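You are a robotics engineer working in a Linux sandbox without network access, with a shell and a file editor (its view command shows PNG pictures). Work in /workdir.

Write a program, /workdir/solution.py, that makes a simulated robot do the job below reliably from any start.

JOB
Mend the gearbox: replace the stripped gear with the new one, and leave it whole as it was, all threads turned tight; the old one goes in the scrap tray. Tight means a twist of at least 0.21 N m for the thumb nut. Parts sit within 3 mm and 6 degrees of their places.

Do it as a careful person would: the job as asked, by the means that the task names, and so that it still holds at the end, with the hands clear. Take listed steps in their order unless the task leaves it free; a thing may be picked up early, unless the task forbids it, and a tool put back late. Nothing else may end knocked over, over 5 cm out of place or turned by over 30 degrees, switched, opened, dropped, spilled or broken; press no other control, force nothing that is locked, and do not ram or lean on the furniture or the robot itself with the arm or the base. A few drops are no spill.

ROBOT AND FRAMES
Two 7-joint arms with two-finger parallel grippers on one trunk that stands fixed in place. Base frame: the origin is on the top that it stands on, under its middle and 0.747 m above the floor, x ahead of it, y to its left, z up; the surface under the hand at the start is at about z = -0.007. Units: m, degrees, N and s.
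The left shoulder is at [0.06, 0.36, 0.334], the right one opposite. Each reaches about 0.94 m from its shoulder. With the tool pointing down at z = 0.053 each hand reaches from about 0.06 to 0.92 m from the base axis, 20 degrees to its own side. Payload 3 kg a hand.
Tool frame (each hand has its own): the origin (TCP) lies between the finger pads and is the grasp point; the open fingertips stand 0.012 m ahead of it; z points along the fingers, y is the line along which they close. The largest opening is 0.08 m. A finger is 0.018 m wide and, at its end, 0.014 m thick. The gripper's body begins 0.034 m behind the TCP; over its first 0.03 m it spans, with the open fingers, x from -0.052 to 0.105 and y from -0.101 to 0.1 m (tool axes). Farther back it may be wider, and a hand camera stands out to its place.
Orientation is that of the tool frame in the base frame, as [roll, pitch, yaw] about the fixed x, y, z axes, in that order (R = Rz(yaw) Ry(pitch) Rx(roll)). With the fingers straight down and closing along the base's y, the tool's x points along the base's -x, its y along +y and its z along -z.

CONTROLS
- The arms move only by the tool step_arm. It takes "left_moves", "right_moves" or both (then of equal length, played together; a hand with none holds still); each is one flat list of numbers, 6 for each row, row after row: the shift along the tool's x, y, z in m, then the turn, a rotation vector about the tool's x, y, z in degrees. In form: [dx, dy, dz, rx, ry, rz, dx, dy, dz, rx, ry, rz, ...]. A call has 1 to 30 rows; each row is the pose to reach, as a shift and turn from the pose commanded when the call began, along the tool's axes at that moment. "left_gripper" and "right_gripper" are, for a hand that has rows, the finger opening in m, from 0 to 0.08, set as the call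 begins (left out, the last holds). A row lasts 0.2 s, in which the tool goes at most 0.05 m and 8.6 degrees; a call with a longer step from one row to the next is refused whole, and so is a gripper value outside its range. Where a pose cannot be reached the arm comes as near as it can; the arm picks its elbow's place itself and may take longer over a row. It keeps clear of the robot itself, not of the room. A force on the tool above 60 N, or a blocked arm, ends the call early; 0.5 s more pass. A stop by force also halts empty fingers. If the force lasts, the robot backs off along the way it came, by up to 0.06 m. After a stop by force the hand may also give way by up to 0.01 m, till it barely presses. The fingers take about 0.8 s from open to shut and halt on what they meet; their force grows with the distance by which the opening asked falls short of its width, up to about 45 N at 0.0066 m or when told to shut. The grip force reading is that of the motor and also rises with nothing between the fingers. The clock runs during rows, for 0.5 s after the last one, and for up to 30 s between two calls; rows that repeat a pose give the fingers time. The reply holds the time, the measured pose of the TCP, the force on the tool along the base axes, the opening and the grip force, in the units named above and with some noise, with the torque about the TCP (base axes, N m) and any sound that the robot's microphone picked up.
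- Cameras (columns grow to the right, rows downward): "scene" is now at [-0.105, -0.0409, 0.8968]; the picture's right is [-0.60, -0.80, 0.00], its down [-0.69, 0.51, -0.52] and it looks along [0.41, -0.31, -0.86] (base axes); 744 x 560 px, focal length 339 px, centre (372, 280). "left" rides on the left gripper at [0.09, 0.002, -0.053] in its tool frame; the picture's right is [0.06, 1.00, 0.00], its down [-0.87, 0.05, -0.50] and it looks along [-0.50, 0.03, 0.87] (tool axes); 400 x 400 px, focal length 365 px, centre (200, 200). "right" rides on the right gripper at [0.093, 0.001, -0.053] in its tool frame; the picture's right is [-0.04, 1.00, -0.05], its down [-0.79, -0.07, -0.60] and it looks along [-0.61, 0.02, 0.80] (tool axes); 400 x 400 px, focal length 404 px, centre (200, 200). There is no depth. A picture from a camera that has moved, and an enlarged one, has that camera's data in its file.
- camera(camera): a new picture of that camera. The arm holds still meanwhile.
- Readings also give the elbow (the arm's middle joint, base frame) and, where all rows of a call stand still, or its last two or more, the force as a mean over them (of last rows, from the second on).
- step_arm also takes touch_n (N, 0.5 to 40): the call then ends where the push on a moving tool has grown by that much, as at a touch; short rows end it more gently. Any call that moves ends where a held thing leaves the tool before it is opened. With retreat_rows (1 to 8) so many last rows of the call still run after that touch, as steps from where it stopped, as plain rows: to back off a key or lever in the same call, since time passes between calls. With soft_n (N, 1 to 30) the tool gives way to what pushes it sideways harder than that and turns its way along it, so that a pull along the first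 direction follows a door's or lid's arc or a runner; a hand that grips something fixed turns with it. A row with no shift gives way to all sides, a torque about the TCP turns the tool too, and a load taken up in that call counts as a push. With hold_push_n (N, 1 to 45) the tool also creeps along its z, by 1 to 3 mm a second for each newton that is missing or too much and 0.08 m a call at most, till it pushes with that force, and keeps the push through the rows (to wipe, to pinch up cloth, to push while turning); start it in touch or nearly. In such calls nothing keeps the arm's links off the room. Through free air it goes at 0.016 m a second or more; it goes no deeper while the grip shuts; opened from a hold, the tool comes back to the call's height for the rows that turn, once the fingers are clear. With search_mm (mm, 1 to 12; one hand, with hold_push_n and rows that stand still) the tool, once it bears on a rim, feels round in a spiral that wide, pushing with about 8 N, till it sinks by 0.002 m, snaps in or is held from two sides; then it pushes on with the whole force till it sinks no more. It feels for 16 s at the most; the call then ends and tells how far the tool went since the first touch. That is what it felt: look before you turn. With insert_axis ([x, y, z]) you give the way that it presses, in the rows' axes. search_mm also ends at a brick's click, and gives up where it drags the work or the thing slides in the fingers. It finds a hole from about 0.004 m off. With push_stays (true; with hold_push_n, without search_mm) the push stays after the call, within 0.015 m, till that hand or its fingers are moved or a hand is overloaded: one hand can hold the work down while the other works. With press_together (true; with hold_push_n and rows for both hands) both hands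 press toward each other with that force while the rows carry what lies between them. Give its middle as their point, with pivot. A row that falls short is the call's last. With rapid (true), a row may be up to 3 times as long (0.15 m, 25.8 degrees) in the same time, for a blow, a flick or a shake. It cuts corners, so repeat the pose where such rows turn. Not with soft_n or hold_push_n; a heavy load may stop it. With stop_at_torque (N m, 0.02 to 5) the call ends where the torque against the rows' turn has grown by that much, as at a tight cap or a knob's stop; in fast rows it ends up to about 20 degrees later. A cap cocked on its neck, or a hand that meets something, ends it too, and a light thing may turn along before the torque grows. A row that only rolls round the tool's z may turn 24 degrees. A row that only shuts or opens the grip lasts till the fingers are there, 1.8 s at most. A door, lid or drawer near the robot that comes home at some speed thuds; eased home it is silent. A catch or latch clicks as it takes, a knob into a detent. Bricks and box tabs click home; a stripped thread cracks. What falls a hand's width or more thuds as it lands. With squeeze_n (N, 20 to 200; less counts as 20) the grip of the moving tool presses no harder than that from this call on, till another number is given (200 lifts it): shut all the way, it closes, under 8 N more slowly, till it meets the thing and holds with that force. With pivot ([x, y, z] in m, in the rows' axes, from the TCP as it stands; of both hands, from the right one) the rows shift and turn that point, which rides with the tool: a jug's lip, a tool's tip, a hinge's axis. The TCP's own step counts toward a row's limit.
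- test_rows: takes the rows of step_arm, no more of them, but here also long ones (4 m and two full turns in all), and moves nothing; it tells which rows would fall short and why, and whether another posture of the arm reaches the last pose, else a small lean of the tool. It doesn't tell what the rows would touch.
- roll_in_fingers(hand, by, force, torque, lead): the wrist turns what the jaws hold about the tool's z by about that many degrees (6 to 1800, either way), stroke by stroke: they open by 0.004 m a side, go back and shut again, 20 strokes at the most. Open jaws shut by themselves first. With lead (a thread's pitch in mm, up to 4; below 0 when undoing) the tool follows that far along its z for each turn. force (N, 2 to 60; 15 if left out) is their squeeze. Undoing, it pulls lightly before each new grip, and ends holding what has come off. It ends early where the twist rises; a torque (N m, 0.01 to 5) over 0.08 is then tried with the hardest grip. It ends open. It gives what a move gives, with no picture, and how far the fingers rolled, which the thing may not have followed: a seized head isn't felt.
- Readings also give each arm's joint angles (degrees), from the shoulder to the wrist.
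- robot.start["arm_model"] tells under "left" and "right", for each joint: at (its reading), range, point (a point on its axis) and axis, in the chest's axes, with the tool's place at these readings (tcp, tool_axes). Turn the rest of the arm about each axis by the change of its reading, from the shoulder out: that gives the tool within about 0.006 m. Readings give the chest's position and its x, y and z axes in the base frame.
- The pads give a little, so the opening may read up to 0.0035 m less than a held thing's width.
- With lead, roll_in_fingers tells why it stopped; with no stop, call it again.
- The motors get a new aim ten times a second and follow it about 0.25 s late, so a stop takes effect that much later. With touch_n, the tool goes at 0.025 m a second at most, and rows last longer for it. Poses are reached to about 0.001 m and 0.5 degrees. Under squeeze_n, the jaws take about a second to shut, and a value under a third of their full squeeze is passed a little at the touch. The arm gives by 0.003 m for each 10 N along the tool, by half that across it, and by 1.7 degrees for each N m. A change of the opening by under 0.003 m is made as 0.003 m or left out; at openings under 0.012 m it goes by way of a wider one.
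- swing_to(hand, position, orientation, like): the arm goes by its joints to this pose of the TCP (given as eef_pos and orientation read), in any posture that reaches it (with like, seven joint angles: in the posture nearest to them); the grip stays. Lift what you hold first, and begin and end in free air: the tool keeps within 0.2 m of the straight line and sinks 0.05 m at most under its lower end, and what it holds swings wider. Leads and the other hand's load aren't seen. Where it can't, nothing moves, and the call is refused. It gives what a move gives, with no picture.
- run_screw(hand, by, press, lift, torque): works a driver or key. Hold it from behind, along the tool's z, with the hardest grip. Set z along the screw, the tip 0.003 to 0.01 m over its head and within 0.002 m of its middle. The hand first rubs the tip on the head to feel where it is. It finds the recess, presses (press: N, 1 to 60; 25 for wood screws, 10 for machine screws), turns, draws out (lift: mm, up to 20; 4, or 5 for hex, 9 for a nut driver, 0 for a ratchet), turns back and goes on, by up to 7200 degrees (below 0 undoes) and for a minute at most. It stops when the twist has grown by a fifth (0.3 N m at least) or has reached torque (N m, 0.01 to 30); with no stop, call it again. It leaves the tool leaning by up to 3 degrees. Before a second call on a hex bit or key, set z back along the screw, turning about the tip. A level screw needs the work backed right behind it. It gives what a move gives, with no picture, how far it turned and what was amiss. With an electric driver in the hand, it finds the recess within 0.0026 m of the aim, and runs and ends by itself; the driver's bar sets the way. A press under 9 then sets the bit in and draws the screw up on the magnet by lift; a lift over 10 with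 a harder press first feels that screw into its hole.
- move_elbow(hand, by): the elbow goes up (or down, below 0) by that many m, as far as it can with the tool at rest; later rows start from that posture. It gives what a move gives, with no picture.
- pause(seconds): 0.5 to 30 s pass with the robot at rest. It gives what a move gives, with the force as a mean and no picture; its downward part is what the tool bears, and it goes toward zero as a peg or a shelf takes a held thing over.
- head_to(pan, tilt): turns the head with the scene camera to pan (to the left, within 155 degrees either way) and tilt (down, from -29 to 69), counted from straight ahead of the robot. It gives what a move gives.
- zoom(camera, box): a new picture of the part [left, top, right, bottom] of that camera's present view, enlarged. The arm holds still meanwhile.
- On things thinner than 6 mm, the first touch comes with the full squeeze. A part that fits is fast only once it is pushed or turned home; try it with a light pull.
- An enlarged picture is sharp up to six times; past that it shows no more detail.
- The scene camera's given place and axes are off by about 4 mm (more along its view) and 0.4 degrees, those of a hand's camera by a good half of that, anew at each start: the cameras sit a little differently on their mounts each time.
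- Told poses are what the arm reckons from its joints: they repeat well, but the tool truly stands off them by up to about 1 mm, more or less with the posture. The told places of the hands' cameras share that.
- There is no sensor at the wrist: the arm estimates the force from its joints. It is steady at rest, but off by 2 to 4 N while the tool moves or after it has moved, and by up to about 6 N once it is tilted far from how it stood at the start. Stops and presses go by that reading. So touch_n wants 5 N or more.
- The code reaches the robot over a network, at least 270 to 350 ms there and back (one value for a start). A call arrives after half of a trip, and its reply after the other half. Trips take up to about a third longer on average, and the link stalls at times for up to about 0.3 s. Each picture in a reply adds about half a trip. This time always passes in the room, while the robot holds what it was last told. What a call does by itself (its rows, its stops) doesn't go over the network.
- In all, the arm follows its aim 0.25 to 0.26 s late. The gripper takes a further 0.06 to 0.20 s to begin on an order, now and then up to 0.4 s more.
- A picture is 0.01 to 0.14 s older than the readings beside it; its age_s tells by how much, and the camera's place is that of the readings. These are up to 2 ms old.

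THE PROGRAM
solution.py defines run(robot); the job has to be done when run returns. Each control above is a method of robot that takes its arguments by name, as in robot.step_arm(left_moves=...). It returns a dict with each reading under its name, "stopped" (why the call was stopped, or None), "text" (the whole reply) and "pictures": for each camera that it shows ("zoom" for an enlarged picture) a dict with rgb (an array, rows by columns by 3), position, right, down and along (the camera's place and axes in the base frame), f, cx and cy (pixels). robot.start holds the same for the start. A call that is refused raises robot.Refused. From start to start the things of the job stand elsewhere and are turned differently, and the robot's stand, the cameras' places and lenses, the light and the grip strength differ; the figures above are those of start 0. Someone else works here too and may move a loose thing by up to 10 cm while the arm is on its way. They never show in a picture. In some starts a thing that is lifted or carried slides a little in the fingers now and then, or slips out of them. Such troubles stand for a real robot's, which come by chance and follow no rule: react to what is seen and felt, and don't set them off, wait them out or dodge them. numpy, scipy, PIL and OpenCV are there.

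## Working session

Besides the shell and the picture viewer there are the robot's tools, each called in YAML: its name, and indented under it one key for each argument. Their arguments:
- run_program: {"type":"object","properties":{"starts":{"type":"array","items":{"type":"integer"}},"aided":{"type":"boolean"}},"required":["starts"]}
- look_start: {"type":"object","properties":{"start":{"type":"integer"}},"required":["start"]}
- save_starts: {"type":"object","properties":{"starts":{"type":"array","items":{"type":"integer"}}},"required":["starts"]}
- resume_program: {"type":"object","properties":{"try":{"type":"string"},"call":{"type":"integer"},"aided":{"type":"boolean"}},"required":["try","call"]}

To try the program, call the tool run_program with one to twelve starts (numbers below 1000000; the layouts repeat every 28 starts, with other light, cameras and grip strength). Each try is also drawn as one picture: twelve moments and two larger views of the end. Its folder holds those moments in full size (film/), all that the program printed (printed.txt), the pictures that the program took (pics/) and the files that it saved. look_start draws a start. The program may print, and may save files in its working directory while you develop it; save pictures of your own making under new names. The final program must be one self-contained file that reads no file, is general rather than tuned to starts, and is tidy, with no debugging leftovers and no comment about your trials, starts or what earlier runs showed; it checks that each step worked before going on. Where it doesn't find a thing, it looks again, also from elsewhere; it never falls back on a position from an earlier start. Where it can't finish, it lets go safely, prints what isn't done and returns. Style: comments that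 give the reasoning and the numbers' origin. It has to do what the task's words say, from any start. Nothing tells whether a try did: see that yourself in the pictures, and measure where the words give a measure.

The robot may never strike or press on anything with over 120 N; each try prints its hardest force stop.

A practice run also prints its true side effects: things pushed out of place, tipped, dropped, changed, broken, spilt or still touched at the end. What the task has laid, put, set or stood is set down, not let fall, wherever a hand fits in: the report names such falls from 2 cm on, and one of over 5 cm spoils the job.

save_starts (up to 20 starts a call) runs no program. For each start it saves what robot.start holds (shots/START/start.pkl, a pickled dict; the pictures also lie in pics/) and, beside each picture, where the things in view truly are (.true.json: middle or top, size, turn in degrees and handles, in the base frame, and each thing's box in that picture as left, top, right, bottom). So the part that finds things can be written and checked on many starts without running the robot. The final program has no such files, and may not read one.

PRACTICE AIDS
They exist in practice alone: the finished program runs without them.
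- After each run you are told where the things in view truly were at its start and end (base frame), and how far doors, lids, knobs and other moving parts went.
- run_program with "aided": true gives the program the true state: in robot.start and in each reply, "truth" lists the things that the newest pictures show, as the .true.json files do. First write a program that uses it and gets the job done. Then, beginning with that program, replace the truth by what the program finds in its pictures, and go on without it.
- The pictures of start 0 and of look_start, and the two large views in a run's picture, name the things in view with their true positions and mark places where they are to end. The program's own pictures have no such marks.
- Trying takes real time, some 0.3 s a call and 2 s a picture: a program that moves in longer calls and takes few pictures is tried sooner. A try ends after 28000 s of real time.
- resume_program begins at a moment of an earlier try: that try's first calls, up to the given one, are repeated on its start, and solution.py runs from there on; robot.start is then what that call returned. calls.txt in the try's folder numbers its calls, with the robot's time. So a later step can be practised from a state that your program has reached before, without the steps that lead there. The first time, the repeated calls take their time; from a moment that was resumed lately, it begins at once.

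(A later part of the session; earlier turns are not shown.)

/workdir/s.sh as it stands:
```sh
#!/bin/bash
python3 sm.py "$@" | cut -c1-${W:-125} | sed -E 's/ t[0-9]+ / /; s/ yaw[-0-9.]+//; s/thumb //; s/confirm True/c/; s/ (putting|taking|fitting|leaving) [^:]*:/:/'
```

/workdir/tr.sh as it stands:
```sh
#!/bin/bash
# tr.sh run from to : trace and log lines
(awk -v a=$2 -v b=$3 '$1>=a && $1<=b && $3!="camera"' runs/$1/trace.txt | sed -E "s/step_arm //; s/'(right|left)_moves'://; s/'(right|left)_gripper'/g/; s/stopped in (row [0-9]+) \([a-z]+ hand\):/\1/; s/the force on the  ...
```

run_program:
  starts: [122,123,124,125,126,127,128,129,130,131,132,133]
  aided: true

```text
start 122: the program ran to its end; ended at 1616 s after 836 calls; force stops 1, the hardest at 67 N; side effects: none; picture: runs/041_start122/film.png
truly, at the start (base frame, m): gearbox housing middle [0.185, -0.04, 0.042], turned -83.0 degrees; step gear middle [0.183, -0.025, 0.047], turned -83.0 degrees; new gear middle [0.351, -0.087, 0.006], turned -71.0 degrees; gear bridge middle [0.185, -0.04, 0.069], turned -83.0 degrees; thumb nut middle [0.176, 0.034, 0.084], turned -118.0 degrees; thumb nut middle [0.194, -0.113, 0.082], turned -83.0 degrees; stripped gear middle [0.187, -0.06, 0.051], turned -83.0 degrees; scrap tray top [0.275, -0.3, 0.0], turned -14.0 degrees; gearbox leaflet middle [0.588, -0.073, 0.134], turned -96.0 degrees; scrap tray middle [0.275, -0.3, 0.011], turned -14.0 degrees
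truly, at the end (base frame, m): gearbox housing middle [0.186, -0.04, 0.042], turned -83.0 degrees; step gear middle [0.185, -0.025, 0.047], turned -93.0 degrees; new gear middle [0.188, -0.06, 0.051], turned 97.0 degrees; gear bridge middle [0.186, -0.04, 0.069], turned -84.0 degrees; thumb nut middle [0.178, 0.033, 0.082], turned 133.0 degrees; thumb nut middle [0.195, -0.113, 0.082], turned 90.0 degrees; stripped gear middle [0.287, -0.301, 0.011], turned -52.0 degrees; scrap tray top [0.275, -0.3, 0.0], turned -14.0 degrees
truly, parts that move: motor pinion turns from 0 (shut) to 360 (open) degrees: -0 at the start, -0 to 30.8 on the way, 27.3 at the end
The gearbox is mended.

start 123: the program ran to its end; ended at 1274 s after 623 calls; force stops 0; side effects: none; picture: runs/041_start123/film.png
truly, at the start (base frame, m): gearbox housing middle [0.418, -0.32, 0.043], turned -96.0 degrees; step gear middle [0.419, -0.306, 0.048], turned -96.0 degrees; new gear middle [0.422, -0.649, 0.009], turned 94.0 degrees; gear bridge middle [0.418, -0.32, 0.069], turned -96.0 degrees; thumb nut middle [0.425, -0.25, 0.082], turned -96.0 degrees; thumb nut middle [0.411, -0.391, 0.085], turned -76.0 degrees; stripped gear middle [0.416, -0.34, 0.052], turned -96.0 degrees; scrap tray middle [0.315, -0.654, 0.013], turned 16.0 degrees; gearbox leaflet middle [0.644, -0.461, 0.134], turned -84.0 degrees; motor pinion middle [0.422, -0.276, 0.038], turned to -0.0 degrees (shut 0.0, open 360.0)
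truly, at the end (base frame, m): gearbox housing middle [0.418, -0.32, 0.043], turned -96.0 degrees; step gear middle [0.419, -0.306, 0.048], turned -96.0 degrees; new gear middle [0.416, -0.34, 0.052], turned -179.0 degrees; gear bridge middle [0.418, -0.32, 0.069], turned -96.0 degrees; thumb nut middle [0.425, -0.25, 0.082], turned 116.0 degrees; thumb nut middle [0.411, -0.391, 0.082], turned -169.0 degrees; stripped gear middle [0.314, -0.65, 0.013], turned 172.0 degrees; scrap tray top [0.316, -0.654, 0.003], turned 16.0 degrees
truly, parts that move: motor pinion turns from 0 (shut) to 360 (open) degrees: -0 at the start, -0 to -0 on the way, 0 at the end
The gearbox is mended.

start 124: the program ran to its end; ended at 1812 s after 911 calls; force stops 0; side effects: none; picture: runs/041_start124/film.png
truly, at the start (base frame, m): gearbox housing middle [0.34, -0.29, 0.045], turned -99.0 degrees; step gear middle [0.343, -0.273, 0.051], turned -99.0 degrees; new gear middle [0.275, -0.671, 0.006], turned -42.0 degrees; gear bridge middle [0.34, -0.29, 0.075], turned -99.0 degrees; thumb nut middle [0.353, -0.209, 0.093], turned -170.0 degrees; thumb nut middle [0.328, -0.371, 0.09], turned -99.0 degrees; stripped gear middle [0.337, -0.312, 0.056], turned -99.0 degrees; gearbox leaflet middle [0.547, -0.414, 0.134], turned -88.0 degrees; scrap tray middle [0.259, -0.514, 0.009], turned -9.0 degrees
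truly, at the end (base frame, m): gearbox housing middle [0.347, -0.293, 0.045], turned -103.0 degrees; step gear middle [0.35, -0.277, 0.051], turned -103.0 degrees; new gear middle [0.341, -0.316, 0.056], turned 91.0 degrees; gear bridge middle [0.346, -0.294, 0.075], turned -103.0 degrees; thumb nut middle [0.365, -0.214, 0.09], turned 10.0 degrees; thumb nut middle [0.328, -0.373, 0.09], turned -6.0 degrees; stripped gear middle [0.261, -0.516, 0.01], turned -83.0 degrees; scrap tray top [0.259, -0.514, -0.001], turned -9.0 degrees
truly, parts that move: motor pinion turns from 0 (shut) to 360 (open) degrees: 0 at the start, 0 to 0 on the way, 0 at the end
The gearbox is mended.

start 125: the program ran to its end; ended at 1525 s after 724 calls; force stops 1, the hardest at 60 N; side effects: none; picture: runs/041_start125/film.png
truly, at the start (base frame, m): gearbox housing middle [0.281, -0.274, 0.045], turned -50.0 degrees; step gear middle [0.271, -0.262, 0.05], turned -50.0 degrees; new gear middle [0.411, -0.208, 0.007], turned -179.0 degrees; gear bridge middle [0.281, -0.274, 0.074], turned -50.0 degrees; thumb nut middle [0.23, -0.213, 0.089], turned -50.0 degrees; thumb nut middle [0.332, -0.336, 0.089], turned -50.0 degrees; stripped gear middle [0.295, -0.291, 0.055], turned -50.0 degrees; gearbox leaflet middle [0.592, -0.14, 0.137], turned -92.0 degrees; scrap tray middle [0.29, -0.488, 0.011], turned -106.0 degrees
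truly, at the end (base frame, m): gearbox housing middle [0.279, -0.273, 0.045], turned -50.0 degrees; step gear middle [0.268, -0.26, 0.05], turned -51.0 degrees; new gear middle [0.293, -0.289, 0.055], turned -148.0 degrees; gear bridge middle [0.279, -0.272, 0.074], turned -50.0 degrees; thumb nut middle [0.228, -0.211, 0.089], turned 139.0 degrees; thumb nut middle [0.329, -0.334, 0.089], turned -25.0 degrees; stripped gear middle [0.291, -0.489, 0.011], turned -63.0 degrees; scrap tray top [0.29, -0.488, 0.0], turned -106.0 degrees
truly, parts that move: motor pinion turns from 0 (shut) to 360 (open) degrees: -0 at the start, -0 to -0 on the way, -0 at the end
The gearbox is mended.

start 126: the program ran to its end; ended at 1587 s after 863 calls; force stops 1, the hardest at 74 N; side effects: none; picture: runs/041_start126/film.png
truly, at the start (base frame, m): gearbox housing middle [0.222, -0.203, 0.045], turned -49.0 degrees; step gear middle [0.211, -0.19, 0.05], turned -49.0 degrees; gear bridge middle [0.222, -0.203, 0.075], turned -49.0 degrees; thumb nut middle [0.169, -0.141, 0.092], turned -31.0 degrees; thumb nut middle [0.276, -0.265, 0.092], turned 118.0 degrees; stripped gear middle [0.237, -0.22, 0.056], turned -49.0 degrees; gearbox leaflet middle [0.534, -0.405, 0.132], turned -96.0 degrees
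truly, at the end (base frame, m): gearbox housing middle [0.225, -0.202, 0.045], turned -51.0 degrees; step gear middle [0.214, -0.19, 0.05], turned -50.0 degrees; new gear middle [0.239, -0.22, 0.056], turned 171.0 degrees; gear bridge middle [0.226, -0.203, 0.075], turned -51.0 degrees; thumb nut middle [0.173, -0.139, 0.09], turned -179.0 degrees; thumb nut middle [0.277, -0.266, 0.09], turned 126.0 degrees
truly, parts that move: motor pinion turns from 0 (shut) to 360 (open) degrees: 0 at the start, 0 to 0 on the way, -0 at the end
The gearbox is mended.

start 127: the program ran to its end; ended at 1388 s after 704 calls; force stops 0; side effects: none; picture: runs/041_start127/film.png
truly, at the start (base frame, m): gearbox housing middle [0.397, -0.326, 0.039], turned -35.0 degrees; step gear middle [0.385, -0.317, 0.044], turned -35.0 degrees; new gear middle [0.34, -0.707, 0.003], turned 70.0 degrees; gear bridge middle [0.397, -0.326, 0.067], turned -35.0 degrees; thumb nut middle [0.336, -0.283, 0.081], turned 142.0 degrees; thumb nut middle [0.459, -0.37, 0.081], turned 77.0 degrees; stripped gear middle [0.415, -0.338, 0.049], turned -35.0 degrees; scrap tray top [0.433, -0.656, -0.004], turned 138.0 degrees; gearbox leaflet middle [0.65, -0.552, 0.13], turned -87.0 degrees; scrap tray middle [0.433, -0.656, 0.006], turned 138.0 degrees
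truly, at the end (base frame, m): gearbox housing middle [0.396, -0.326, 0.039], turned -35.0 degrees; step gear middle [0.384, -0.317, 0.044], turned -35.0 degrees; new gear middle [0.414, -0.338, 0.049], turned -132.0 degrees; gear bridge middle [0.396, -0.325, 0.067], turned -35.0 degrees; thumb nut middle [0.334, -0.283, 0.08], turned 128.0 degrees; thumb nut middle [0.458, -0.369, 0.08], turned 105.0 degrees; stripped gear middle [0.431, -0.654, 0.006], turned -178.0 degrees; scrap tray top [0.433, -0.656, -0.004], turned 138.0 degrees
truly, parts that move: motor pinion turns from 0 (shut) to 360 (open) degrees: 0 at the start, 0 to 0 on the way, 0 at the end
The gearbox is mended.

start 128: the program ran to its end; ended at 1501 s after 722 calls; force stops 0; side effects: none; picture: runs/041_start128/film.png
truly, at the start (base frame, m): gearbox housing middle [0.38, -0.318, 0.04], turned -63.0 degrees; step gear middle [0.373, -0.305, 0.045], turned -63.0 degrees; new gear middle [0.451, -0.562, 0.005], turned 11.0 degrees; gear bridge middle [0.38, -0.318, 0.067], turned -63.0 degrees; thumb nut middle [0.346, -0.253, 0.08], turned -63.0 degrees; thumb nut middle [0.413, -0.383, 0.081], turned -157.0 degrees; stripped gear middle [0.389, -0.336, 0.049], turned -63.0 degrees; scrap tray top [0.46, -0.697, -0.001], turned -77.0 degrees; gearbox leaflet middle [0.59, -0.3, 0.133], turned -84.0 degrees; scrap tray middle [0.46, -0.697, 0.009], turned -77.0 degrees
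truly, at the end (base frame, m): gearbox housing middle [0.38, -0.318, 0.04], turned -65.0 degrees; step gear middle [0.374, -0.305, 0.045], turned -65.0 degrees; new gear middle [0.389, -0.337, 0.049], turned 101.0 degrees; gear bridge middle [0.381, -0.318, 0.067], turned -64.0 degrees; thumb nut middle [0.349, -0.252, 0.08], turned 68.0 degrees; thumb nut middle [0.412, -0.384, 0.08], turned -154.0 degrees; stripped gear middle [0.457, -0.694, 0.009], turned 180.0 degrees; scrap tray top [0.46, -0.698, -0.001], turned -77.0 degrees
truly, parts that move: motor pinion turns from 0 (shut) to 360 (open) degrees: -0 at the start, -0 to -0 on the way, 0 at the end
The gearbox is mended.

start 129: the program ran to its end; ended at 1686 s after 840 calls; force stops 0; side effects: none; picture: runs/041_start129/film.png
truly, at the start (base frame, m): gearbox housing middle [0.169, -0.165, 0.041], turned -47.0 degrees; step gear middle [0.159, -0.154, 0.046], turned -47.0 degrees; new gear middle [0.338, -0.241, 0.006], turned 177.0 degrees; gear bridge middle [0.169, -0.165, 0.068], turned -47.0 degrees; thumb nut middle [0.119, -0.112, 0.082], turned 75.0 degrees; thumb nut middle [0.22, -0.218, 0.084], turned -72.0 degrees; stripped gear middle [0.183, -0.18, 0.051], turned -47.0 degrees; scrap tray top [0.346, -0.371, 0.0], turned -71.0 degrees; gearbox leaflet middle [0.551, 0.007, 0.133], turned -89.0 degrees; scrap tray middle [0.346, -0.371, 0.01], turned -71.0 degrees
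truly, at the end (base frame, m): gearbox housing middle [0.168, -0.164, 0.041], turned -46.0 degrees; step gear middle [0.158, -0.153, 0.046], turned -46.0 degrees; new gear middle [0.183, -0.178, 0.051], turned -88.0 degrees; gear bridge middle [0.168, -0.164, 0.068], turned -46.0 degrees; thumb nut middle [0.117, -0.111, 0.082], turned 68.0 degrees; thumb nut middle [0.219, -0.217, 0.082], turned -2.0 degrees; stripped gear middle [0.347, -0.37, 0.01], turned -97.0 degrees; scrap tray top [0.346, -0.371, 0.0], turned -71.0 degrees
truly, parts that move: motor pinion turns from 0 (shut) to 360 (open) degrees: 0 at the start, 0 to 0 on the way, -0 at the end
The gearbox is mended.

start 130: the program ran to its end; ended at 1551 s after 852 calls; force stops 0; side effects: none; picture: runs/041_start130/film.png
truly, at the start (base frame, m): gearbox housing middle [0.115, -0.175, 0.042], turned -111.0 degrees; step gear middle [0.12, -0.161, 0.047], turned -111.0 degrees; new gear middle [0.401, -0.213, 0.008], turned -18.0 degrees; gear bridge middle [0.115, -0.175, 0.069], turned -111.0 degrees; thumb nut middle [0.141, -0.108, 0.083], turned 37.0 degrees; thumb nut middle [0.089, -0.243, 0.084], turned 34.0 degrees; stripped gear middle [0.108, -0.194, 0.052], turned -111.0 degrees; scrap tray top [0.374, -0.423, 0.001], turned 156.0 degrees; gearbox leaflet middle [0.582, -0.156, 0.128], turned -98.0 degrees; scrap tray middle [0.374, -0.423, 0.011], turned 156.0 degrees
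truly, at the end (base frame, m): gearbox housing middle [0.123, -0.172, 0.042], turned -107.0 degrees; step gear middle [0.127, -0.158, 0.047], turned -107.0 degrees; new gear middle [0.117, -0.191, 0.052], turned 87.0 degrees; gear bridge middle [0.123, -0.172, 0.069], turned -107.0 degrees; thumb nut middle [0.144, -0.103, 0.082], turned 123.0 degrees; thumb nut middle [0.101, -0.241, 0.082], turned 121.0 degrees; stripped gear middle [0.383, -0.422, 0.011], turned 129.0 degrees; scrap tray top [0.374, -0.423, 0.001], turned 156.0 degrees
truly, parts that move: motor pinion turns from 0 (shut) to 360 (open) degrees: 0 at the start, 0 to 0 on the way, -0 at the end
The gearbox is mended.

start 131: the program ran to its end; ended at 1348 s after 674 calls; force stops 0; side effects: none; picture: runs/041_start131/film.png
truly, at the start (base frame, m): gearbox housing middle [0.444, -0.257, 0.042], turned -62.0 degrees; step gear middle [0.437, -0.244, 0.047], turned -62.0 degrees; new gear middle [0.317, -0.359, 0.007], turned 137.0 degrees; gear bridge middle [0.444, -0.257, 0.07], turned -62.0 degrees; thumb nut middle [0.409, -0.192, 0.084], turned -76.0 degrees; thumb nut middle [0.479, -0.323, 0.083], turned -62.0 degrees; stripped gear middle [0.454, -0.275, 0.052], turned -62.0 degrees; scrap tray top [0.32, -0.629, 0.001], turned -89.0 degrees; gearbox leaflet middle [0.668, -0.385, 0.134], turned -87.0 degrees; scrap tray middle [0.32, -0.629, 0.012], turned -89.0 degrees; control board middle [0.306, 0.206, 0.006], turned -96.0 degrees; wheel motor middle [0.337, 0.292, 0.022], turned -86.0 degrees
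truly, at the end (base frame, m): gearbox housing middle [0.444, -0.256, 0.042], turned -62.0 degrees; step gear middle [0.437, -0.242, 0.047], turned -84.0 degrees; new gear middle [0.454, -0.274, 0.052], turned -125.0 degrees; gear bridge middle [0.444, -0.255, 0.07], turned -62.0 degrees; thumb nut middle [0.409, -0.191, 0.083], turned 74.0 degrees; thumb nut middle [0.479, -0.321, 0.083], turned 160.0 degrees; stripped gear middle [0.322, -0.628, 0.011], turned 175.0 degrees; scrap tray top [0.32, -0.629, 0.001], turned -89.0 degrees
truly, parts that move: motor pinion turns from 0 (shut) to 360 (open) degrees: -0 at the start, -0 to 47.8 on the way, 47.8 at the end
The gearbox is mended.

start 132: the program ran to its end; ended at 3263 s after 1696 calls; force stops 0; side effects: none; picture: runs/041_start132/film.png
truly, at the start (base frame, m): gearbox housing middle [0.368, -0.321, 0.043], turned -114.0 degrees; step gear middle [0.374, -0.307, 0.047], turned -114.0 degrees; new gear middle [0.354, -0.546, 0.008], turned 30.0 degrees; gear bridge middle [0.368, -0.321, 0.069], turned -114.0 degrees; thumb nut middle [0.397, -0.254, 0.084], turned -13.0 degrees; thumb nut middle [0.339, -0.387, 0.082], turned -114.0 degrees; stripped gear middle [0.36, -0.339, 0.052], turned -114.0 degrees; scrap tray top [0.274, -0.705, 0.002], turned -128.0 degrees; gearbox leaflet middle [0.572, -0.427, 0.139], turned -97.0 degrees; wheel motor middle [0.371, 0.233, 0.023], turned -97.0 degrees; scrap tray middle [0.274, -0.705, 0.013], turned -128.0 degrees
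truly, at the end (base frame, m): gearbox housing middle [0.369, -0.32, 0.043], turned -114.0 degrees; step gear middle [0.375, -0.306, 0.047], turned -113.0 degrees; new gear middle [0.361, -0.338, 0.052], turned 94.0 degrees; gear bridge middle [0.368, -0.319, 0.069], turned -114.0 degrees; thumb nut middle [0.398, -0.254, 0.082], turned 9.0 degrees; thumb nut middle [0.339, -0.386, 0.082], turned -63.0 degrees; stripped gear middle [0.274, -0.707, 0.012], turned 154.0 degrees; scrap tray top [0.274, -0.705, 0.002], turned -128.0 degrees
truly, parts that move: motor pinion turns from 0 (shut) to 360 (open) degrees: -0 at the start, -2.5 to -0 on the way, -2.5 at the end
The gearbox is mended.

start 133: the program ran to its end; ended at 1829 s after 873 calls; force stops 0; side effects: none; picture: runs/041_start133/film.png
truly, at the start (base frame, m): gearbox housing middle [0.358, -0.312, 0.04], turned -99.0 degrees; step gear middle [0.36, -0.297, 0.045], turned -99.0 degrees; gear bridge middle [0.358, -0.312, 0.066], turned -99.0 degrees; thumb nut middle [0.369, -0.241, 0.08], turned -99.0 degrees; thumb nut middle [0.347, -0.382, 0.08], turned -99.0 degrees; stripped gear middle [0.355, -0.331, 0.049], turned -99.0 degrees; gearbox leaflet middle [0.548, -0.526, 0.13], turned -94.0 degrees; scrap tray middle [0.282, -0.678, 0.009], turned -75.0 degrees; control board middle [0.264, 0.056, 0.005], turned -113.0 degrees; wheel motor middle [0.323, 0.163, 0.021], turned -94.0 degrees
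truly, at the end (base frame, m): gearbox housing middle [0.359, -0.311, 0.04], turned -99.0 degrees; step gear middle [0.362, -0.297, 0.045], turned -99.0 degrees; new gear middle [0.356, -0.331, 0.049], turned 135.0 degrees; gear bridge middle [0.359, -0.311, 0.066], turned -100.0 degrees; thumb nut middle [0.371, -0.241, 0.08], turned 174.0 degrees; thumb nut middle [0.347, -0.382, 0.08], turned -15.0 degrees; stripped gear middle [0.282, -0.675, 0.009], turned 146.0 degrees; scrap tray top [0.282, -0.678, -0.001], turned -75.0 degrees
truly, parts that move: motor pinion turns from 0 (shut) to 360 (open) degrees: -0 at the start, -0 to -0 on the way, 0 at the end
The gearbox is mended.
```

```bash
cd /workdir && ./s.sh 041 12 | grep -v " c 0\.[0-9]* "; for d in runs/041*; do grep " finish " $d/log.txt | grep -c t180; done | tr '\n' ' '; grep -c "out of reach" runs/041*/trace.txt | cut -d: -f2 | tr '\n' ' '; echo; grep "stripped" runs/041_start126/log.txt | tail -2 | cut -c1-150;  grep "tray" runs/041_start126/log.txt | tail -1 | cut -c1-150
```

```text
== 041_start122 f0 w7 p6 (11)S 2 (8)S 17 12 23 36 33 48 |30| (4)S 4 (7)S -6 (5)S N N -1 ..S 22 11 42 26 44 |30| 53 50 |30| 48
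   333: the new gear does not go down to its seat
  ! 1 151 328.6 st ['stopped in row 2 (right hand): the force on the tool passed its limit at 67 N (the readi
== 041_start123 f2 w0 p4 S -4 (9)S -11 (7)S 25 49 29 |16| (15)S 2 .S 31 13 16 20 4 55 30 |30| 62 |30| 
== 041_start124 f0 w0 p5 ..S 2 (16)S 31 17 45 14 32 41 |30| <-8> 21 80 |30| (7)S 4 (11)S 35 12 4 41 30 8 6 17 16 19 41 38 S <
   812: the gearbox is not back in its place
== 041_start125 f1 w0 p6 (17)S 39 28 53 |16| S 1 (17)S 40 40 38 |16| 73 |16| 48 63 |16| 
  ! 1 524 1136.7 s ['stopped in row 4 (right hand): the force on the tool passed its limit at 60 N (the readi
== 041_start126 f1 w0 p7 S -5 (6)S 2 (9)S 2 (16)S -2 S 27 16 30 56 |30| (7)S 2 (19)S 2 (6)S 26 37 23 48 |30| 46 86 |30| 54 77
   252 set_down False [0.475,0.025,0.0184] -0 0
  ! 1 314 679.4 st ['the right tool went since the first touch: [0.0021, -0.0006, -0.0002]', 'stopped in row
== 041_start127 f2 w0 p4 (26)S 17 41 44 |16| (26)S 22 17 28 42 50 |30| 73 |30| 70 |30| 
== 041_start128 f2 w0 p4 (4)S 3 (5)S 2 (10)S 40 22 27 23 22 48 |30| (9)S -1 (11)S 32 36 61 |30| 65 |30| 73 |30| 
== 041_start129 f0 w0 p6 (26)S 23 24 39 37 47 |23| (19)S 3 (5)S -1 .S 33 34 35 42 |23| 49 59 |23| 46 54 |23| 
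== 041_start130 f2 w0 p4 (6)S 1 (7)S 3 (12)S 24 34 28 40 |23| ...S 3 S -14 (4)S 1 (4)S 2 o -6 ...S 7 ...S 4 S -1 ...o 6 S 35 
== 041_start131 f2 w2 p5 (11)o 11 (7)S 47 43 |9| (4)S 6 (14)S 28 25 28 44 |30| 40 45 |30| 51 73 |30| 
== 041_start132 f2 w0 p9 ...S -1 ..S 2 (6)S 10 (4)S 13 17 28 42 23 34 |30| .S -18 ...S 4 (7)S -9 ...S -9 .S -1 S 46 23 46 |30
   857: the nut was upside down
   901 REFUSED swing_to it found no way there; nothing moved
   901: it found no way there; nothing moved
   999 REFUSED swing_to it found no way there; nothing moved
   1150 REFUSED swing_to it found no way there; nothing moved
== 041_start133 f1 w0 p6 (4)S 2 S 2 (10)o 29 26 36 44 |23| (15)S 38 39 65 |23| 41 59 |23| 51 62 |23| 
   259: there is no room to take the nut
   345 REFUSED swing_to it found no way there; nothing moved
0 0 1 0 0 0 0 0 0 0 0 0 0 0 0 0 0 0 0 0 0 0 3 0 
273 t606 follow_slide  see_hold [0.1,0,-0.5] stripped gear err[-0.2 0.3 0.4] yaw0.4 lean0/0
282 t621 refine True 0.76 stripped gear err[0.2 0.4 0.3] yaw0.1 lean0/0
280 t618 refine True 0.79 tray err[0.5 0.3 0.4] yaw0.5 lean0/0
```

```bash
cd /workdir && grep " finish " runs/041_start124/log.txt | cut -c1-200; grep -v "twist\|swing\|comes_up\|gearbox err\|draw_tight" runs/041_start124/log.txt | grep -i "nut\|PRINT" | cut -c1-170 | head -50
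```

```text
909 t1803 finish T(thumb nut [0.365,-0.214,0.09] y10.0 t0) T(thumb nut [0.328,-0.373,0.09] y-6.0 t0) T(housing [0.347,-0.293,0.045] y-103.0 t0)
142 t324 take_hold  see_hold 0.74 thumb nut err[1.6 -1.5 2.1] yaw13.3 lean0/0
144 t327 follow_slide  see_hold [0,-0,-0] thumb nut err[1.1 -1.0 1.7] yaw13.3 lean0/0
207 t474 take_hold  see_hold 0.78 thumb nut err[1.3 -0.7 2.4] yaw0.6 lean0/0
209 t477 follow_slide  see_hold [-0,0,-0.2] thumb nut err[1.1 -0.8 2.1] yaw0.6 lean0/0
321 t715 refine True 0.61 thumb nut err[-0.4 0.3 0.5] yaw0.7 lean0/0
323 t718 refine True 0.7 thumb nut err[-0.2 0.5 0.5] yaw-0.0 lean0/0
327 t724 take_hold  see_hold 0.79 thumb nut err[0.7 -0.0 0.5] yaw-0.0 lean0/0
331 t734 follow_slide  see_hold [-0,-0,-0] thumb nut err[-0.6 -0.3 1.3] yaw0.5 lean0/0
497 t1030 height_on_seat sits 0 0.66 thumb nut T(thumb nut [0.364,-0.011,0.09] y23.0 t0)
499 t1034 refine True 0.6 thumb nut err[-0.1 -0.1 0.5] yaw0.6 lean0/0
501 t1037 refine True 0.67 thumb nut err[-0.2 -0.3 0.5] yaw0.5 lean0/0
505 t1043 take_hold  see_hold 0.7 thumb nut err[-0.4 -0.1 0.5] yaw0.5 lean0/0
508 t1050 follow_slide  see_hold [0,-0,-0] thumb nut err[-0.5 0.0 0.6] yaw0.3 lean0/0
701 t1400 height_on_seat sits -0.0001 0.69 thumb nut T(thumb nut [0.349,-0.174,0.09] y-25.0 t0)
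812 t1605 PRINT Trouble in leaving the gearbox in its place, with its nuts tight: the gearbox is not back in its place
909 t1803 finish T(thumb nut [0.365,-0.214,0.09] y10.0 t0) T(thumb nut [0.328,-0.373,0.09] y-6.0 t0) T(housing [0.347,-0.293,0.045] y-103.0 t0)
911 t1812 PRINT The gearbox is mended.
```

```bash
cd /workdir && grep -v "twist\|swing \|comes_up\|gearbox err\|draw_tight\|seek" runs/041_start132/log.txt | awk '$1>500' | cut -c1-140 | head -48
```

```text
562 t1155 height_on_seat sits 0.0006 0.78 thumb nut T(thumb nut [0.401,-0.221,0.082] y38.0 t0)
564 t1158 refine True 0.65 thumb nut err[0.3 0.2 -0.5] yaw0.2 lean0/0
566 t1161 refine True 0.73 thumb nut err[0.6 0.4 -0.5] yaw0.5 lean0/0
570 t1167 take_hold  see_hold 0.76 thumb nut err[-0.3 0.4 -0.5] yaw0.5 lean0/0
572 t1171 PRINT Trouble in putting the second nut on: the thumb nut slipped out of the fingers
582 t1188 height_on_seat sits None 0.21 thumb nut T(thumb nut [0.401,-0.221,0.082] y38.0 t0)
586 t1196 refine True 0.66 tray [0.2737,-0.7046,-0.0025,52.3] lean0
588 t1200 refine True 0.66 stripped gear err[0.2 0.2 -0.6] yaw0.3 lean0/0
596 t1231 confirm True 0.51 thumb nut err[-80.4 11.1 -77.5] yaw-5.3 lean0/0 z0
599 t1245 refine True 0.43 thumb nut err[-79.4 11.1 -77.5] yaw-4.4 lean0/0
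603 t1251 take_hold  see_hold 0.51 thumb nut err[0.8 0.6 -0.5] yaw1.6 lean0/180
605 t1253 follow_slide  see_hold [-0,0,0] thumb nut err[1.6 0.4 -0.3] yaw1.6 lean0/180
609 t1263 set_down True [0.31,-0.125,0.0173] 29.9 0
612 t1269 refine True 0.4 thumb nut err[-0.7 -1.3 -0.5] yaw0.1 lean0/180
615 t1273 refine True 0.4 thumb nut err[-1.8 -1.8 -0.5] yaw0.1 lean0/180
619 t1279 take_hold  see_hold 0.36 thumb nut err[-2.8 -1.8 -0.5] yaw0.1 lean0/180
624 t1289 follow_slide  see_hold [-0,-0,-0] thumb nut err[2.1 -1.8 -1.2] yaw0.3 lean0/180
627 t1296 feel_for_hole 0.0065
797 t1582 height_on_seat sits -0.0037 0.69 thumb nut T(thumb nut [0.394,-0.367,0.082] y-121.0 t180)
850 t1703 take_hold  see_hold 0.43 thumb nut err[-0.2 0.9 1.5] yaw-1.2 lean0/180
852 t1706 follow_slide  see_hold [0,0,5] thumb nut err[-0.4 0.7 -4.2] yaw-0.4 lean0/180
857 t1719 set_down True [0.37,-0.485,0.0189] 0 0
857 t1719 PRINT Trouble in putting the second nut on: the thumb nut was upside down
871 t1742 height_on_seat sits None 0.21 thumb nut T(thumb nut [0.371,-0.486,0.006] y-120.0 t180)
875 t1750 refine True 0.65 tray err[1.4 -2.3 -0.5] yaw0.1 lean0/0
877 t1754 refine True 0.67 stripped gear err[0.1 0.2 -0.6] yaw0.2 lean0/0
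884 t1775 confirm True 0.37 thumb nut err[-0.1 0.3 -1.3] yaw0.4 lean180/180 z-0
890 t1791 refine True 0.62 thumb nut err[0.7 1.2 -1.3] yaw-0.5 lean180/180
894 t1797 take_hold  see_hold 0.62 thumb nut err[0.8 1.0 -1.3] yaw-0.5 lean180/180
896 t1799 follow_slide  see_hold [-0.1,-0,-0.3] thumb nut err[1.0 0.6 -0.5] yaw-0.5 lean180/180
900 t1809 set_down True [0.34,-0.545,0.0206] 54 0.0054
901 t1811 REFUSED swing_to it found no way there; nothing moved
901 t1811 PRINT Trouble in putting the second nut on: it found no way there; nothing moved
945 t1905 height_on_seat sits None 0.2 thumb nut T(thumb nut [0.4,-0.224,0.082] y37.0 t0)
949 t1914 refine True 0.62 tray err[-2.3 0.4 -0.0] yaw0.2 lean0/0
951 t1917 refine True 0.66 stripped gear err[-0.1 -0.0 -0.6] yaw0.2 lean0/0
957 t1938 confirm True 0.41 thumb nut err[0.1 -0.3 -0.1] yaw0.5 lean89/90 z-1
962 t1954 refine True 0.6 thumb nut err[0.6 -0.6 -0.1] yaw1.0 lean89/90
966 t1960 take_hold  see_hold 0.61 thumb nut err[-0.4 -0.6 -0.1] yaw1.0 lean89/90
968 t1962 follow_slide  see_hold [-0,-0,0] thumb nut err[-0.4 -0.3 -0.3] yaw1.0 lean89/90
972 t1972 set_down True [0.34,-0.545,0.0211] 54 0.0044
981 t1998 confirm True 0.61 thumb nut err[-0.1 0.4 -0.0] yaw-1.2 lean0/0 z0
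983 t2007 refine True 0.65 thumb nut err[-0.3 0.4 -0.0] yaw-0.5 lean0/0
987 t2013 take_hold  see_hold 0.85 thumb nut err[-0.6 -0.1 -0.0] yaw-0.5 lean0/0
991 t2022 follow_slide  see_hold [-0,-0,-0.2] thumb nut err[0.4 -0.7 0.0] yaw-3.5 lean0/0
999 t2039 REFUSED swing_to it found no way there; nothing moved
1150 t2295 REFUSED swing_to it found no way there; nothing moved
1152 t2297 REFUSED swing_to it found no way there; nothing moved
```

```bash
cd /workdir && ./tr.sh 041_start122 148 152 6 | cut -c1-250; echo; ./tr.sh 041_start126 311 316 8 | cut -c1-250; echo; ./tr.sh 041_start125 522 525 6 | cut -c1-250;  echo; awk '$1>=305 && $1<=365' runs/041_start122/log.txt | cut -c1-150 | head -30
```

```text
148 325.2 {(2,[0,0,-.0031,0,0,0])} [.2065,.0724,.1035] [179.9,0,11.8] [.9,2.3,-2.1] [-.35,.02,-.12] .0263 55.1 [44.4,11.9,25,145.5,-12.4,24.3,-111.5]
148 t325 comes_up True 3.3 [0.9,2.3,-2.1]
149 t325 swing False 0 0.66 -83 276.6
150 t325 take_hold  see_hold 0.86 thumb nut err[0.5 -0.6 2.1] yaw-12.4 lean0/0
151 328.6 {(2,[0,0,-.0067,0,0,0]),'touch_n':10} [.2068,.0719,.1103] [179.9,0,11.8] [-.3,-.2,-1.4] [-.12,.04,.04] .0 39.2 [43.8,10.7,25.7,145.7,-11.1,25.2,-112.6] ['row 2 the force on the tool passed its limit at 67 N (the readings are from after the 
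151 t329 PRINT Trouble in taking the first nut off: the thumb nut slipped out of the fingers

311 t669 follow_slide  see_hold [0,0,0.4] new gear err[-0.4 0.5 -0.0] yaw0.8 lean0/0
312 671.5 {(5,[.0002,.0002,.0418,-.0501,.0499,-.0865])} [.3133,-.145,.1049] [-179.9,.1,-87.5] [2.5,.7,-1.2] [-.04,.12,.16] .0199 67.3 [37.9,-5,2.7,168.4,1,16.5,-52.9]
312 t672 offer new gear err[-0.6 -0.1 -0.5] yaw0.7 lean0/0 aim [0.1,0.4] gearbox err[-0.2 -0.9 0.4] yaw0.5 lean0/0
313 674.6 {(21,[0,0,.0414,0,0,0]),'touch_n':6} [.3133,-.1454,.0858] [-179.9,.1,-87.4] [1.8,.7,-1.5] [-.17,.15,-.19] .0199 66.9 [37.6,-.2,2.7,167.9,.2,12.2,-52.4] ["row 11 TOUCH]
314 679.4 {(2,[0,0,0,0,0,0]),'hold_push_n':8,'search_mm':3} [.3159,-.1457,.0681] [-179.9,.1,-87.4] [5,-2.7,-1.2] [-.25,-.08,-.04] .0198 66.9 [37.1,4.5,2.5,167,-1.1,8.4,-51.9] ['the right tool went since the first touch: [.0021, -.0006, -.0002]', 'row
314 t679 feel_for_hole 0.0007
315 680.8 {(3,[0,0,.0047,0,0,0]),'touch_n':7} [.3161,-.1458,.0681] [-179.9,.1,-87.3] [1,1.4,-.5] [-.08,.18,-.04] .0198 66.8 [37.1,4.5,2.5,167,-1.2,8.4,-52] ["row 3 TOUCH]
316 682.0 {(1,[0,0,0,0,0,0]),g:.032} [.3161,-.1458,.068] [-179.9,.1,-87.3] [1.2,1.3,-1.1] [-.08,.15,-.04] .0318 .1 [37.1,4.5,2.5,167,-1.2,8.4,-51.9]

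522 1133.5 {(3,[-.0032,-.0001,.0231,-.1501,-.0998,.0839])} [.3746,-.2705,.1148] [179.8,-.2,-9.4] [-.3,.5,2] [-.02,.05,-.1] .0283 56.8 [4.7,-8.3,12.7,169.3,4.7,18.8,-157.7]
523 1135.0 swing_to {'hand':'right','position':[.375,-.271,.115],'like':[16.872,-8.097,-1.274,169.339,-1.518,18.723,-153.476],'orientation':[179.9,-.1,-9.434]} [.3744,-.2704,.115] [179.7,-.2,-9.3] [.4,-.3,1.3] [.06,.07,-.14] .0283 57.1 [16.9,-8.2,-1.
523 t1135 offer thumb nut err[2.2 -0.0 2.3] yaw-0.0 lean1/0 aim [-0.2,0.5] gearbox err[0.7 1.4 0.4] yaw-0.0 lean0/0
524 1136.7 {(7,[-0,-0,.0135,0,0,0]),'touch_n':6} [.3747,-.2703,.1117] [179.7,-.3,-9.3] [.2,.7,2.1] [-.14,.03,-.17] .0283 57.5 [16.9,-7.3,-1.2,169.3,-1.6,17.9,-153.4] ['row 4 the force on the tool passed its limit at 60 N (the readings are from after 
525 1142.1 {(2,[0,0,0,0,0,0]),'hold_push_n':8,'search_mm':3} [.3763,-.2728,.1052] [-180,-.2,-9.5] [-.3,.6,3.4] [-.01,-.06,-.08] .0283 57.2 [17,-5.7,-1.8,169.1,-1,16.4,-154.4] ['the right tool went since the first touch: [.0015, -.0025, -.0061]', 'row
525 t1142 feel_for_hole 0.0084

306 t657 refine True 0.69 stripped gear err[-0.4 -0.0 0.1] yaw0.2 lean0/0
308 t661 refine True 0.82 new gear err[-0.8 -0.9 0.3] yaw-0.4 lean0/0
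310 t664 refine True 0.79 new gear err[-0.2 -0.9 0.3] yaw-0.4 lean0/0
314 t670 take_hold  see_hold 0.77 new gear err[-0.4 -0.7 0.3] yaw-0.4 lean0/0
318 t677 follow_slide  see_hold [0,0,3.3] new gear err[0.1 -0.4 -0.1] yaw-2.0 lean0/0
319 t679 offer new gear err[-0.1 -1.0 4.8] yaw-2.0 lean0/0 aim [-0.2,-0.3] gearbox err[-0.4 -0.2 0.3] yaw0.0 lean0/0
321 t687 wiggle 0.0059
323 t691 wiggle 0.0058
325 t696 wiggle 0.0057
327 t701 wiggle 0.0056
329 t706 wiggle 0.0055
331 t711 wiggle 0.0054
333 t715 wiggle 0.005
333 t715 PRINT Trouble in fitting the new gear: the new gear does not go down to its seat
335 t719 follow_slide  see_hold [0,0,7.9] new gear err[0.2 -0.3 -0.5] yaw-1.7 lean0/0
339 t730 set_down True [0.355,-0.065,0.0272] -0.1 0
341 t734 refine True 0.6 gearbox err[-0.2 -0.2 0.3] yaw0.1 lean0/0
343 t738 refine True 0.98 tray err[-0.4 -0.1 0.3] yaw0.2 lean0/0
347 t748 refine True 0.76 thumb nut err[0.8 -0.9 0.3] yaw-0.5 lean0/0
351 t756 refine True 0.73 thumb nut err[0.6 -0.3 0.3] yaw-0.9 lean0/0
353 t759 refine True 0.8 bridge err[-0.3 -0.8 0.3] yaw-0.3 lean0/0
356 t766 refine True 0.69 stripped gear err[-0.3 0.1 0.1] yaw0.2 lean0/0
359 t772 refine True 0.86 new gear err[-0.3 -0.1 0.3] yaw0.3 lean0/0
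361 t775 refine True 0.81 new gear err[-0.6 -0.2 0.3] yaw0.4 lean0/0
365 t781 take_hold  see_hold 0.77 new gear err[0.2 -1.0 0.3] yaw0.4 lean0/0
```

```bash
cd /workdir && cat drop.py | head -30; for d in runs/0[1-4]*; do if [ -f $d/log.txt ] && ! grep -q "DROP" $d/log.txt && grep -q "mended\|Not done" $d/log.txt; then echo "$(basename $d) $(grep -o 'the [a-z ]* slipped' $d/log.txt | sed 's/the //; s/ slipped//; s/ /_/' | tr '\n' ' ') $(grep -c 'Not done' $d/log.txt)"; fi; done > /tmp/sl.txt; wc -l /tmp/sl.txt; awk 'NF>2' /tmp/sl.txt | cut -c1-80 | tr '\n' ';'
```

```text
_play = Arm.play
_drop = dict(n=0, rng=None)
def _dplay(self, poses, grip=None, **o):
    import inspect
    M = _state.get('me')
    if _drop['rng'] is None: _drop['rng'] = np.random.default_rng(int(abs(self.robot.start['pictures']['scene']['position'][0]) * 1e6) + SEED)
    rng = _drop['rng']
    if M and M.held and inspect.stack()[1].function == 'follow' and len(poses) > 4 and _drop['n'] < 4 and rng.random() < {NUT: .4, GEAR: .5, BRIDGE: .2}[M.held.shape] and _drop.get(M.held, 0) < 1 + (M.held.shape is NUT and M.bridge.pose is not None):
        _drop['n'] += 1; _drop[M.held] = _drop.get(M.held, 0) + 1
        z = np.array([p[2] for p, R in poses[:-3]]); k = rng.choice(len(z), p=z ** 3 / (z ** 3).sum())
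        _play(self, poses[:k]); _play(self, poses[k:k + 3], 0.08); log('DROP', M.held.name, self.p); _play(self, [(self.aim_p, self.aim_R)] * 3, 0)
        return 'dropping'
    return _play(self, poses, grip, **o)
Arm.play = _dplay
SEED = 0
96 /tmp/sl.txt
016_start11 bridge  1;018_start11 thumb_nut  0;018_start12 new_gear  0;018_start7 stripped_gear  0;019_start66 thumb_nut  1;025_start25 thumb_nut  0;025_start66 thumb_nut  0;025_start71 thumb_nut  0;025_start90 thumb_nut  1;028_start82 thumb_nut  1;028_start85 thumb_nut  1;028_start90 thumb_nut  1;028_start91 thumb_nut  1;028_start93 thumb_nut  1;030_start82 new_gear  0;030_start85 stripped_gear  0;030_start87 new_gear  0;030_start90 thumb_nut  1;030_start91 thumb_nut thumb_nut  1;030_start92 thumb_nut  1;037_start100 thumb_nut thumb_nut  0;037_start102 thumb_nut  1;037_start104 bridge thumb_nut  0;037_start105 thumb_nut thumb_nut  0;037_start108 thumb_nut  0;038_start102 new_gear bridge  1;038_start112 thumb_nut bridge thumb_nut  0;038_start113 thumb_nut  0;038_start115 thumb_nut  0;038_start116 thumb_nut  0;041_start122 thumb_nut  0;041_start132 thumb_nut thumb_nut  0;041_start133 thumb_nut  0;
```

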